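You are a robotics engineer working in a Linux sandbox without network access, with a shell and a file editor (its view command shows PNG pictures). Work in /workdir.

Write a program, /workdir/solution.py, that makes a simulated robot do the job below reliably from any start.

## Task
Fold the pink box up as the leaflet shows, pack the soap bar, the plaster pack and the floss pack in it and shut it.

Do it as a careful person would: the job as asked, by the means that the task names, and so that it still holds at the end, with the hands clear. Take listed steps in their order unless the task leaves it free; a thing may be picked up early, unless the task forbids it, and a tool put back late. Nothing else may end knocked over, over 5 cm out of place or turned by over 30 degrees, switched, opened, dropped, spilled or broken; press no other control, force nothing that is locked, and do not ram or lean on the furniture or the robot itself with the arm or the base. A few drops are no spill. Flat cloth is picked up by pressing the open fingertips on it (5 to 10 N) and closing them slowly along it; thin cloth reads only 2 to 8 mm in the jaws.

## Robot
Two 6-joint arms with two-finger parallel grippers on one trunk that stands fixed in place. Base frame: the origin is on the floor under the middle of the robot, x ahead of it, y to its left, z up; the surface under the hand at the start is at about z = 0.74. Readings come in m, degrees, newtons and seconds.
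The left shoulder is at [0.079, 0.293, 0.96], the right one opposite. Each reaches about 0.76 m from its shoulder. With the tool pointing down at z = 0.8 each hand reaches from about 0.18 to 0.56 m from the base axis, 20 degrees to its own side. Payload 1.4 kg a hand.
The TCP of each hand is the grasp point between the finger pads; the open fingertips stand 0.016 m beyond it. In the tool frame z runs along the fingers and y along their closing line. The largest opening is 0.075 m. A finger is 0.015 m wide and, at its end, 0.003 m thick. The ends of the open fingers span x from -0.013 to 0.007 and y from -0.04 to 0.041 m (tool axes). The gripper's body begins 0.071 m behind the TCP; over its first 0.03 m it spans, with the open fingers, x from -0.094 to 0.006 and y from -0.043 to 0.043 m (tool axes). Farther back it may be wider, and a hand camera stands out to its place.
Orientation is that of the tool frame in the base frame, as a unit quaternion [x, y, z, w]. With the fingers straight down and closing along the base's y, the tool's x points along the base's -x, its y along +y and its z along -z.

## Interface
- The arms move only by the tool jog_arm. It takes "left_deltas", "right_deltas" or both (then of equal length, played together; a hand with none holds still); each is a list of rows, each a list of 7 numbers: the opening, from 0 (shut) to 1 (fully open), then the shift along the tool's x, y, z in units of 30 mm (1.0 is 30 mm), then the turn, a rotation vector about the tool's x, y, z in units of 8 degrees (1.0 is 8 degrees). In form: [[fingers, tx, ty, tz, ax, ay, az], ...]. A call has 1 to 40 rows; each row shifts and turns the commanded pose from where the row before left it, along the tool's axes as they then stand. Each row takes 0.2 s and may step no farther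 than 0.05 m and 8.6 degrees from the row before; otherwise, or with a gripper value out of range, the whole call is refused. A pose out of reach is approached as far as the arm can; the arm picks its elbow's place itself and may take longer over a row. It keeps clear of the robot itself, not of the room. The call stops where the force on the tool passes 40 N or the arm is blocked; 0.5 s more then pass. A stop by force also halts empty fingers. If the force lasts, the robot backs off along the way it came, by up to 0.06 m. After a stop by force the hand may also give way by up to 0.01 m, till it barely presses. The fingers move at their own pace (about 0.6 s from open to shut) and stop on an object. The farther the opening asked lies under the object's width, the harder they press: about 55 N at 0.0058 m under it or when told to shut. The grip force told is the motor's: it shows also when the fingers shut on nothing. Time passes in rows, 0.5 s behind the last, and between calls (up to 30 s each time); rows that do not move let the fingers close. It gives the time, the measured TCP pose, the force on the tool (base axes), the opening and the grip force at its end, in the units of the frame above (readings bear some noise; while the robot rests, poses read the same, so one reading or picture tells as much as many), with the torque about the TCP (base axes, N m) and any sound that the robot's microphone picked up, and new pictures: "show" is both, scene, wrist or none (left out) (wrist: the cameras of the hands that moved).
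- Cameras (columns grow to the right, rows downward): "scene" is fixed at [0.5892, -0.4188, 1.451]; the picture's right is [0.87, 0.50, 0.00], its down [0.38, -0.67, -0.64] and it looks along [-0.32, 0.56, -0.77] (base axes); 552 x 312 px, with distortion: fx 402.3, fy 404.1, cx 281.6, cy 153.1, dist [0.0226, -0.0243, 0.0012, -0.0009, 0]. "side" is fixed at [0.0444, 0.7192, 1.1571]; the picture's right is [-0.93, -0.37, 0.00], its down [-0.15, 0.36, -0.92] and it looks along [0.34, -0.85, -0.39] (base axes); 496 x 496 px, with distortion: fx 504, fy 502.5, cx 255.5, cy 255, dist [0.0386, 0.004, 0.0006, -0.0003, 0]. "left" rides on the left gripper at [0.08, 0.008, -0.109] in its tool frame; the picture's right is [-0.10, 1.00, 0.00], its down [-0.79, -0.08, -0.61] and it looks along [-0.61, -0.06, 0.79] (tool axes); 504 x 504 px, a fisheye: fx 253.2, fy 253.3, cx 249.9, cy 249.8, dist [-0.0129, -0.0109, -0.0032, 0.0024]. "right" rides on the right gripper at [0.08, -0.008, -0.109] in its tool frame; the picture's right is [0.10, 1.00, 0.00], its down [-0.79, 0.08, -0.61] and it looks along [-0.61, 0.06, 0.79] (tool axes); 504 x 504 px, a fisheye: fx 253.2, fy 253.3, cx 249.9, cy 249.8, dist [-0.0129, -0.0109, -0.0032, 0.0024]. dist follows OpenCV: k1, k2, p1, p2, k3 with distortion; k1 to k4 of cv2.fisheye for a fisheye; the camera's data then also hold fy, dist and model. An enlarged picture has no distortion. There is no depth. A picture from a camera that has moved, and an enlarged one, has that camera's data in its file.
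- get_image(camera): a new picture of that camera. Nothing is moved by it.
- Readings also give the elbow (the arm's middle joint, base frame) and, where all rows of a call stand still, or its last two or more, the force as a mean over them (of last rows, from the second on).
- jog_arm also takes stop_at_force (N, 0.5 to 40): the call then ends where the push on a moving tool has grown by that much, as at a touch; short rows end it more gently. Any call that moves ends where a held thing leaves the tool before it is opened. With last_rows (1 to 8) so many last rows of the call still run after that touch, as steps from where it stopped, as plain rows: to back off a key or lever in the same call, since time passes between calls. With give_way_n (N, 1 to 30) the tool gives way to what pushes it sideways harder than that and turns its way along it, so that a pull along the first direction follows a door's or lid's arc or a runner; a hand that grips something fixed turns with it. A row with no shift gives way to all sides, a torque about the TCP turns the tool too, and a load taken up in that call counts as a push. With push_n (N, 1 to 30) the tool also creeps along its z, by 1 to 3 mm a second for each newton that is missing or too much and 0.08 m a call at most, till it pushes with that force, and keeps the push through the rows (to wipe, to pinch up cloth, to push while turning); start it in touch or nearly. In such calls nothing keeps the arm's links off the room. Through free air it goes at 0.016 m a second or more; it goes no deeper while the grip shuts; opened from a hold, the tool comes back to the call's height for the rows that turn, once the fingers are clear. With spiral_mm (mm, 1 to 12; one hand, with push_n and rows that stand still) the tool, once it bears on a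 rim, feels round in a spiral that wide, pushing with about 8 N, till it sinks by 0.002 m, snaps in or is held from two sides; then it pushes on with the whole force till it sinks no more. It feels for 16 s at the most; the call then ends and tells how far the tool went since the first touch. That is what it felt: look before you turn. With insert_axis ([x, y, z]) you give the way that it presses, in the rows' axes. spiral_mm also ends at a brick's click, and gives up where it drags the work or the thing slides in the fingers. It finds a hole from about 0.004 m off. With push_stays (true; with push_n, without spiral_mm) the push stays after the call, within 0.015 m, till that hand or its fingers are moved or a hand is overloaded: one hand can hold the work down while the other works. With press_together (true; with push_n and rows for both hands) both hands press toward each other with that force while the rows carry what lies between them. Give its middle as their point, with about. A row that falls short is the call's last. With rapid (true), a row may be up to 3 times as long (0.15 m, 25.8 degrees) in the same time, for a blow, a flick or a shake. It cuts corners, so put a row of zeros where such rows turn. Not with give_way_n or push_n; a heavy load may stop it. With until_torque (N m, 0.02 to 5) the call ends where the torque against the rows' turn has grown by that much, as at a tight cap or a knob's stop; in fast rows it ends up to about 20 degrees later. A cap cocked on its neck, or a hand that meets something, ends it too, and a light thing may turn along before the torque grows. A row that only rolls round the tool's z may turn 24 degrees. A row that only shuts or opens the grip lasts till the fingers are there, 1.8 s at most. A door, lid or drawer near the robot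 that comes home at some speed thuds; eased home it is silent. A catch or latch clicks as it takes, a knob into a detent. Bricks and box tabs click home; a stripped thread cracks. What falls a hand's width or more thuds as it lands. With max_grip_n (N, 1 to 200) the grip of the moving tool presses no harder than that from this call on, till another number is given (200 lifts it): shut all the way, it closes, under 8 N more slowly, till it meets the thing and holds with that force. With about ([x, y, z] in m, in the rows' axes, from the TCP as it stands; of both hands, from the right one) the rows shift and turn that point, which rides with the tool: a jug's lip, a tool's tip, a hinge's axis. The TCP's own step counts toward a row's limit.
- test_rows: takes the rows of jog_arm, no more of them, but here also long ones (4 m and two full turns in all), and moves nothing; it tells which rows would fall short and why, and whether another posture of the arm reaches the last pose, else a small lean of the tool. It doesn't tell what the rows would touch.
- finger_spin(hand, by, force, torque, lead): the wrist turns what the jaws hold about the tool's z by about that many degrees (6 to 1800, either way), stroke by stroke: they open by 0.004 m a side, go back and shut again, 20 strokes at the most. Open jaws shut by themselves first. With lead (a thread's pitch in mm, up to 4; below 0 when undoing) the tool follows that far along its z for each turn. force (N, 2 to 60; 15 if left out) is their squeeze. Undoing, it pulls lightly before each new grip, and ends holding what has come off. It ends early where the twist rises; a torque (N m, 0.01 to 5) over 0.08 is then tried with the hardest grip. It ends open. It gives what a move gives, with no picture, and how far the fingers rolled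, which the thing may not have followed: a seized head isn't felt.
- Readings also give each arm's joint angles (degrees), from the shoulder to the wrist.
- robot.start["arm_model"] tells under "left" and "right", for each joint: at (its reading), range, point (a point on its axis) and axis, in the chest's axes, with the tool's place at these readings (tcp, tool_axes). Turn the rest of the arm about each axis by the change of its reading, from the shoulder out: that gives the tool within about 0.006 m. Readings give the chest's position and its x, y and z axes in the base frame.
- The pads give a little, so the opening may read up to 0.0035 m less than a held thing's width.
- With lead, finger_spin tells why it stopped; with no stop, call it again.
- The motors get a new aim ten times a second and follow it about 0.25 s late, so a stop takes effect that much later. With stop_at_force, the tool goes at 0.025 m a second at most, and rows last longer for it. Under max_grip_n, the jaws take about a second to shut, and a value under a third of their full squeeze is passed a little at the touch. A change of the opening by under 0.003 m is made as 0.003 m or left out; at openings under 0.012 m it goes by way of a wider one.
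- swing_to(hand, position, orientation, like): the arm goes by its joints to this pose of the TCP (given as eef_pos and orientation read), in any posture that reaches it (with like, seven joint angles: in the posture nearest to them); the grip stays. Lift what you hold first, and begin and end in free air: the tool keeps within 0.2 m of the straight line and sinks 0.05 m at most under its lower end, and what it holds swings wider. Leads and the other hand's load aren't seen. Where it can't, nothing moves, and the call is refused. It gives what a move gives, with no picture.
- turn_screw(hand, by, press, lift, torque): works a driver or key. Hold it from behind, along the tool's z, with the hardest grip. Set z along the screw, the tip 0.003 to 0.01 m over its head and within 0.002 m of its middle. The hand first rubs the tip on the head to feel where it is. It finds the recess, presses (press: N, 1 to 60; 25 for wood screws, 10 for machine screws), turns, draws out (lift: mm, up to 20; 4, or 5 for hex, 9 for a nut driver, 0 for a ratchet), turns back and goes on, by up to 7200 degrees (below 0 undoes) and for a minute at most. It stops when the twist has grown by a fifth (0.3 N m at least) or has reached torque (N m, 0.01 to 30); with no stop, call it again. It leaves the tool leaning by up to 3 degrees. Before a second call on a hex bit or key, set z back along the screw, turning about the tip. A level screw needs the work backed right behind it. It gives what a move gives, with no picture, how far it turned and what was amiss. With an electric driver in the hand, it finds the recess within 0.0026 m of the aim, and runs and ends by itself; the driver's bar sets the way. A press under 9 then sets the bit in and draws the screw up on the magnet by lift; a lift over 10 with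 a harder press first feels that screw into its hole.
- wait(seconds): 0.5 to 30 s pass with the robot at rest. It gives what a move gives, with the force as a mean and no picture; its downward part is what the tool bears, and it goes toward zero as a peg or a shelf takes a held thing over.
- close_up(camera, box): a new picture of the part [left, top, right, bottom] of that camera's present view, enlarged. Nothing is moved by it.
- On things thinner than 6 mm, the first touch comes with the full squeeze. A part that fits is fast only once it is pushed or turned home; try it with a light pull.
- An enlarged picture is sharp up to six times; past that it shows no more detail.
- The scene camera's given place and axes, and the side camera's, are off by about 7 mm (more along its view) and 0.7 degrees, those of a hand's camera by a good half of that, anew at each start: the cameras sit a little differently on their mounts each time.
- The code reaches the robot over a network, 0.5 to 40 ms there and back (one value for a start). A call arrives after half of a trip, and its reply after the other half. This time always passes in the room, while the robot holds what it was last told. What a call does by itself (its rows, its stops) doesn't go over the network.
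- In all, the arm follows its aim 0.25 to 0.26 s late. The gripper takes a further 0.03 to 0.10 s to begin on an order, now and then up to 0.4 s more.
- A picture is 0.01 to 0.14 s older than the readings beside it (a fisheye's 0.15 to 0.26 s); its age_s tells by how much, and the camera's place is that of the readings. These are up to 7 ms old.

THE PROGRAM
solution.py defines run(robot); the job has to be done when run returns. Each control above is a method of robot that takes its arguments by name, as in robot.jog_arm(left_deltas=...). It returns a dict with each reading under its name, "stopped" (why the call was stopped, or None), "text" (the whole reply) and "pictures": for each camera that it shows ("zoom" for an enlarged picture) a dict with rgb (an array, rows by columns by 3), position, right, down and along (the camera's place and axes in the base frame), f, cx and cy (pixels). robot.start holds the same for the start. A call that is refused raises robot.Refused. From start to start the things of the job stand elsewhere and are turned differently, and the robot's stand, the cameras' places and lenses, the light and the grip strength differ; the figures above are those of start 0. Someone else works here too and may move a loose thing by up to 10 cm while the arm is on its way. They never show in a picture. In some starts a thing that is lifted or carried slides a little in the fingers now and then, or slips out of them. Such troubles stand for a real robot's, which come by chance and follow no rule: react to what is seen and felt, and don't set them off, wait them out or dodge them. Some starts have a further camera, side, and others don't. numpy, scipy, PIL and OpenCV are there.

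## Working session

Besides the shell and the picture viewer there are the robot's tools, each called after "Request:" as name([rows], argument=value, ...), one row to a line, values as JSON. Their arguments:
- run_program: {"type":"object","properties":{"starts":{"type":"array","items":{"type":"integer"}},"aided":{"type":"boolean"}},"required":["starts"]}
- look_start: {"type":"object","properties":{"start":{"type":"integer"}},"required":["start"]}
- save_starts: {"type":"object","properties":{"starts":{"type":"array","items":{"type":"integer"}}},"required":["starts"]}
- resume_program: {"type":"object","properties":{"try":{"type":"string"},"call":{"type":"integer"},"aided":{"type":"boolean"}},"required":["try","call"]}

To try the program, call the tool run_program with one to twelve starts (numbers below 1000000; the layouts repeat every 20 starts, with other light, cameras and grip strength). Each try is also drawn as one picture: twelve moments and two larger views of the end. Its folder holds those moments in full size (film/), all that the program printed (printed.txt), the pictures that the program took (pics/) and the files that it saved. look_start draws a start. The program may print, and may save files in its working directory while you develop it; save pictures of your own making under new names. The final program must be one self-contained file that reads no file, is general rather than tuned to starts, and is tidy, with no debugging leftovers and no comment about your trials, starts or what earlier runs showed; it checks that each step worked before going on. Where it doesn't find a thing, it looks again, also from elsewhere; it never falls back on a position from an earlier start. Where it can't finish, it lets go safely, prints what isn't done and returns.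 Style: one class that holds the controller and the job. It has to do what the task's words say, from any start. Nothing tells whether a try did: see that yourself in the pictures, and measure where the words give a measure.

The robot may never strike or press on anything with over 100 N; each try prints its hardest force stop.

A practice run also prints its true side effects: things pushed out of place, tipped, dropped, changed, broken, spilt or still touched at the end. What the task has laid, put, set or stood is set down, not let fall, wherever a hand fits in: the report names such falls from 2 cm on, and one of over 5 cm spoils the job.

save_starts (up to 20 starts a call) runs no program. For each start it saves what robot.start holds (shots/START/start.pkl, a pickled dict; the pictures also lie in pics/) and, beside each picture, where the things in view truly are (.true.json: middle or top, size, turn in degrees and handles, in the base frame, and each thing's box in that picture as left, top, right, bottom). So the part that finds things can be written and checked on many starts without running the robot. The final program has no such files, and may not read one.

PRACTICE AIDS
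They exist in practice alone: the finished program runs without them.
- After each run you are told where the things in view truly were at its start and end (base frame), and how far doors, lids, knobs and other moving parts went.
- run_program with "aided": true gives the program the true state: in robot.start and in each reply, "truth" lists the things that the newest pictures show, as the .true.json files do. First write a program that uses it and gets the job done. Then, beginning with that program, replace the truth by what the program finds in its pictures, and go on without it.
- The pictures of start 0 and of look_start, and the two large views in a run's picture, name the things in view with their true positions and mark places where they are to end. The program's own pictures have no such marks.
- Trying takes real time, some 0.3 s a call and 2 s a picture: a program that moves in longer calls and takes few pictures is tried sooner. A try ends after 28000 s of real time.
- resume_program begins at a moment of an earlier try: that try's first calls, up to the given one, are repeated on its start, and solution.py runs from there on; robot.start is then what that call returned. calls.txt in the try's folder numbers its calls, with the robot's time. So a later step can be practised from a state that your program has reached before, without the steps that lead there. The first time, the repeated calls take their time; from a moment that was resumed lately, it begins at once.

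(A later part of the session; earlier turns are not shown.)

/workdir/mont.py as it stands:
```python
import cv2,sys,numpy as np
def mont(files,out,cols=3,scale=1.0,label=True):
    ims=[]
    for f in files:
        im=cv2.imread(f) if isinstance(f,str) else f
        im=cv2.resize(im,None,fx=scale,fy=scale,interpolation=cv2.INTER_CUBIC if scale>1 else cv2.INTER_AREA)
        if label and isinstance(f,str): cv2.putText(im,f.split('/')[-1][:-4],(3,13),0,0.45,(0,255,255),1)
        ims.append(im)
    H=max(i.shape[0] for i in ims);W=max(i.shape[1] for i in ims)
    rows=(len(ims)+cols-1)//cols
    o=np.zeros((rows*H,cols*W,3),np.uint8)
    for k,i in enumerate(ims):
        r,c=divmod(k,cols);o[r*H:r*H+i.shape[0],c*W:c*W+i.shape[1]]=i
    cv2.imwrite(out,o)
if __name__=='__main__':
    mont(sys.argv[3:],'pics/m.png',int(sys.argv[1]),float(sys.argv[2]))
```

```bash
cd /workdir; cut -c1-230 runs/004_start11/printed.txt | head -50; python3 mont.py 4 0.9 $(ls runs/004_start11/pics/*zoom.png | head -12)
```

```text
left [0.3  0.42 0.98] err [-1.   0.9  2.1] [0.5 0.1 0.1] F [-1.8, -0.3, -0.6] None dt 2.2 real 1.5
right [ 0.3  -0.42  0.98] err [ 0.  -0.5  0.5] [-0.6  0.  -0.1] F [0.9, 0.8, -1.2] None dt 1.9 real 1.3
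left [ 0.4657 -0.0147  0.8167] err [-0.9531  0.6683  0.5637] [ 0.2 -0.  -0.1] F [-2.1, 2.0, 0.7] None dt 3.1 real 2.5
left [0.4602 0.1324 0.8871] err [-1.3944  0.9611 -4.0075] [0.4 0.5 0.4] F [-2.0, 2.2, -1.2] None dt 5.1 real 4.6
left [ 0.5053 -0.0903  0.9132] err [1.1672 0.4526 2.2482] [ 0.1 -0.3 -0. ] F [-2.9, 1.6, 0.0] None dt 3.1 real 2.4
left [0.4049 0.0343 0.815 ] err [-0.0481  0.2401 -1.9648] [ 0.3 -0.1 -0.1] F [1.8, -1.7, -0.9] None dt 1.5 real 1.6
left [0.4618 0.0218 0.9506] err [-15.9693   4.1232 -37.8094] [ -8.4 -11.   -1.2] F [-0.6, 1.3, -0.7] None dt 1.7 real 1.5
left [0.4749 0.0235 0.8299] err [  5.2796 -13.0549 -30.9135] [ -8.1 -10.9  -0.5] F [-0.7, 0.4, 0.8] None dt 2.2 real 1.8
left [0.4385 0.1836 0.9418] err [ -8.2504  -0.2361 -66.7661] [ -7.7 -10.9  -0.8] F [1.1, -1.5, -0.9] None dt 1.5 real 1.6
left [0.458  0.0071 0.8658] err [  0.426   -7.3316 -32.9267] [ -8.2 -11.3  -1. ] F [-2.6, 2.7, 0.0] None dt 1.9 real 1.8
left [0.3661 0.1654 0.9212] err [ -5.1228  -2.7461 -74.7938] [ -7.9 -10.9  -0.4] F [1.7, 0.2, 0.2] None dt 3.2 real 2.5
left [ 0.4115 -0.0529  0.874 ] err [ -2.1011  -5.6894 -33.7475] [ -8.1 -11.   -0.3] F [-1.8, 1.5, 0.3] None dt 1.9 real 2.0
left [ 0.4238 -0.0375  0.8237] err [  5.9807 -15.1242 -34.4054] [ -8.2 -10.8  -1.2] F [-0.5, 0.3, 0.7] None dt 3.5 real 2.6
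left [0.3869 0.2005 0.8621] err [  6.7872 -11.1762 -74.0154] [ -8.  -10.8  -1.1] F [-0.1, -0.1, 1.3] None dt 2.7 real 3.0
left [0.4303 0.2045 0.881 ] err [  1.9321  -7.869  -67.7854] [ -7.8 -10.9  -1.4] F [0.6, -0.7, 0.1] None dt 1.4 real 1.6
left [0.5218 0.0462 0.9171] err [ -8.7099  -1.6144 -27.882 ] [ -8.2 -11.1  -0.6] F [-1.8, 0.8, -0.7] None dt 1.9 real 1.9
left [0.4256 0.134  0.9106] err [ -3.6381  -3.5347 -57.06  ] [ -8.1 -11.4  -0.7] F [1.7, -0.4, -0.3] None dt 1.5 real 1.8
left [0.5179 0.2087 0.8131] err [ 12.7637 -17.8364 -47.7589] [ -8.3 -10.9  -1. ] F [-2.6, 0.8, 1.2] None dt 2.3 real 2.0
left [0.3778 0.2102 0.9356] err [ -4.7775   0.3588 -80.491 ] [ -7.9 -10.8  -0.3] F [1.3, 0.7, 0.5] None dt 4.1 real 3.1
left [0.4953 0.1945 0.8483] err [  8.0615 -13.4297 -49.9582] [ -8.2 -11.   -1. ] F [1.9, -0.1, -0.7] None dt 3.9 real 3.2
left [0.3583 0.1332 0.897 ] err [  0.2081  -5.442  -70.7123] [ -8.3 -10.5  -0.6] F [0.9, 0.4, 0.7] None dt 5.2 real 3.7
left [0.4874 0.0631 0.9411] err [-13.7312   1.1172 -37.0746] [ -8.  -10.9  -1.2] F [-1.3, 1.7, 0.8] None dt 1.3 real 1.3
left [0.413  0.0367 0.9462] err [-14.2758   1.5044 -46.4487] [ -8.1 -11.1  -1.2] F [-0.2, 0.2, 0.0] None dt 1.9 real 1.8
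left [ 0.5109 -0.0287  0.8284] err [  4.4387 -13.2782 -16.1377] [ -8.  -10.8  -1.1] F [1.4, -2.0, -0.8] None dt 2.4 real 2.0
left [0.3  0.42 0.98] err [  -5.4    3.5 -124.7] [ -7.9 -10.8  -0.8] F [-1.0, -0.6, -0.3] None dt 3.1 real 1.8
right [0.4967 0.0784 0.8514] err [-4.3479 -8.8523  2.921 ] [-0.4  0.2 -0.8] F [0.1, -0.8, 0.4] None dt 3.3 real 2.7
right [0.5236 0.0172 0.8884] err [-33.134   50.5906 -36.1656] [ -2.9 -33.5  74.6] F [0.0, -0.8, 0.6] None dt 0.7 real 1.2
right [0.4242 0.1902 0.817 ] err [-29.9719 -99.0869 -34.7294] [  2.8 -44.7  61.8] F [-5.9, -6.2, 28.1] None dt 4.1 real 4.5
right [0.3528 0.0158 0.822 ] err [166.2082 -68.3148 -35.6082] [  1.6 -45.2  67.4] F [-1.6, 1.6, 7.5] None dt 1.6 real 3.0
right [ 0.5209 -0.0604  0.9321] err [ 40.9157  53.7185 -16.169 ] [  0.  -31.7  64.9] F [0.6, 0.0, 0.0] None dt 2.7 real 3.8
right [0.439  0.2115 0.9196] err [-107.2929 -171.2679 -112.8968] [  5.3 -27.5  58.5] F [0.7, 0.6, 0.2] None dt 3.1 real 2.5
right [0.5096 0.0624 0.8592] err [ -3.9353 -25.4261 -52.3014] [  5.4 -27.7  59. ] F [-2.1, -2.3, -0.1] None dt 4.1 real 3.4
right [0.5094 0.1589 0.9045] err [-99.3177 -86.1473 -74.0045] [  5.2 -27.1  58.8] F [1.7, 0.8, 0.1] None dt 3.6 real 2.8
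right [ 0.5059 -0.0219  0.8308] err [  9.4737  50.013  -23.2745] [ -1.  -29.  100.1] F [-1.3, -0.9, 1.4] None dt 2.5 real 2.4
right [0.4222 0.1903 0.8896] err [ -73.9003 -270.3818 -109.1961] [ -1.  -30.7  94.9] F [1.0, 1.3, 1.1] None dt 2.9 real 2.7
right [ 0.4452 -0.0725  0.9485] err [ -97.1183   -7.3594 -168.072 ] [ 13.2 -11.8  86.5] F [1.0, 1.5, 0.2] None dt 0.7 real 1.3
right [0.5271 0.0878 0.8558] err [-225.0878 -117.9584 -100.2554] [-19.5 -40.2 106.1] F [0.0, 0.1, 0.0] stopped in row 10 (right hand): the force on the tool passed its limit at 40 N (the readings are from after the stop); the comm
right [0.455  0.0917 0.9457] err [-169.6838 -166.8165 -162.0392] [-12.8  -9.8  70.3] F [-0.3, 0.3, 0.6] None dt 2.2 real 2.3
right [0.3829 0.0232 0.8198] err [ -70.0008 -138.9814  -78.8054] [ -0.2 -14.7 105.8] F [-0.5, -0.8, -0.3] stopped in row 6 (right hand): the force on the tool passed its limit at 40 N (the readings are from after the stop); the co
right [0.5082 0.0501 0.9388] err [-272.5341  -76.9361  -70.2671] [ -0.7 -14.6 106. ] F [-0.4, -2.0, -0.2] None dt 2.4 real 2.3
right [ 0.3642 -0.0785  0.9326] err [ 33.6587 -48.3044 -64.7396] [ -0.6 -14.4 105.8] F [-2.0, -0.4, -0.1] None dt 1.5 real 1.7
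right [0.4723 0.0008 0.9105] err [-143.072   -69.7656  -60.2232] [ 0.8 -4.  73.7] F [1.0, 0.1, -0.5] None dt 2.7 real 2.7
right [0.3677 0.0842 0.8386] err [ -40.5942 -152.6027    9.9871] [21.2  0.1 27.5] F [1.4, 0.0, -0.8] None dt 0.7 real 1.1
right [0.3839 0.2072 0.9231] err [ -92.3298 -199.1661   46.9716] [21.1 -0.3 27.5] F [0.4, -0.2, -0.1] None dt 2.4 real 2.1
right [0.4689 0.1914 0.8201] err [-101.9218 -121.181    59.9621] [21.3 -0.6 27.7] F [-2.1, -2.0, -0.8] None dt 2.3 real 2.4
right [0.5299 0.149  0.879 ] err [ -84.1248 -105.181    48.1251] [21.  -0.9 27.9] F [1.6, 0.4, 0.8] None dt 2.1 real 2.0
right [0.4785 0.1515 0.9229] err [ -77.6154 -144.8295   36.3125] [21.1 -0.  27.8] F [3.0, 0.7, -0.2] None dt 1.4 real 1.8
right [ 0.3  -0.42  0.98] err [ 169.3   62.4 -120.3] [31.8 -2.7 29.4] F [-1.4, 0.2, -0.1] None dt 2.7 real 2.0
                                                                                                                                                                                                                                      
```

View /workdir/pics/m.png

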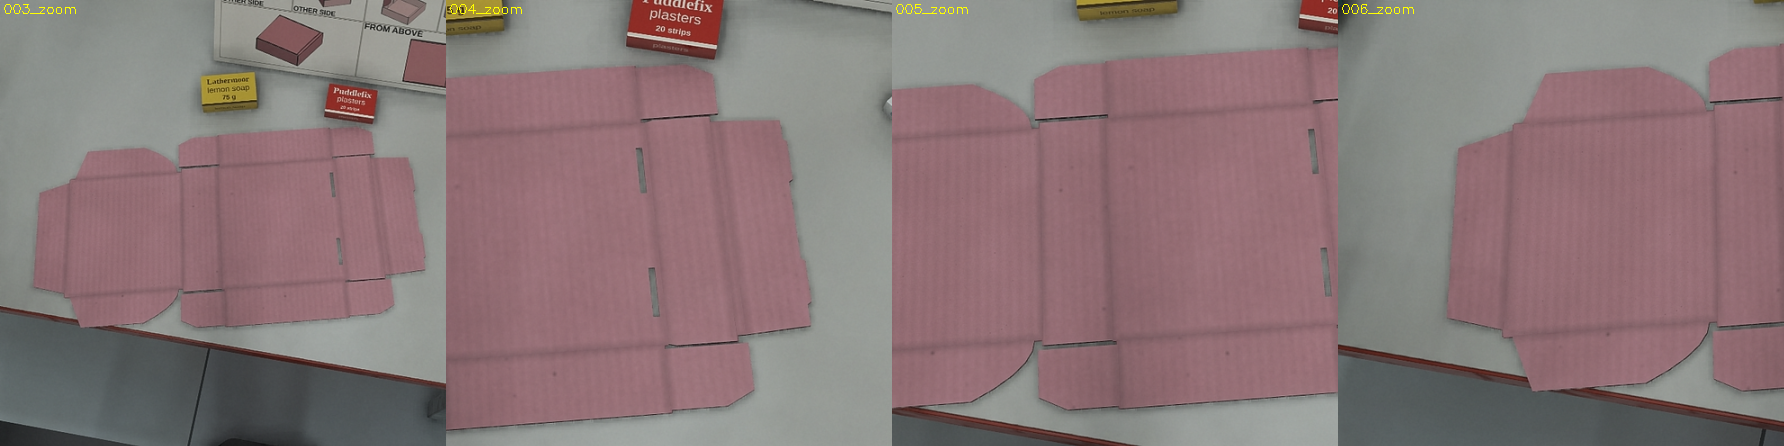

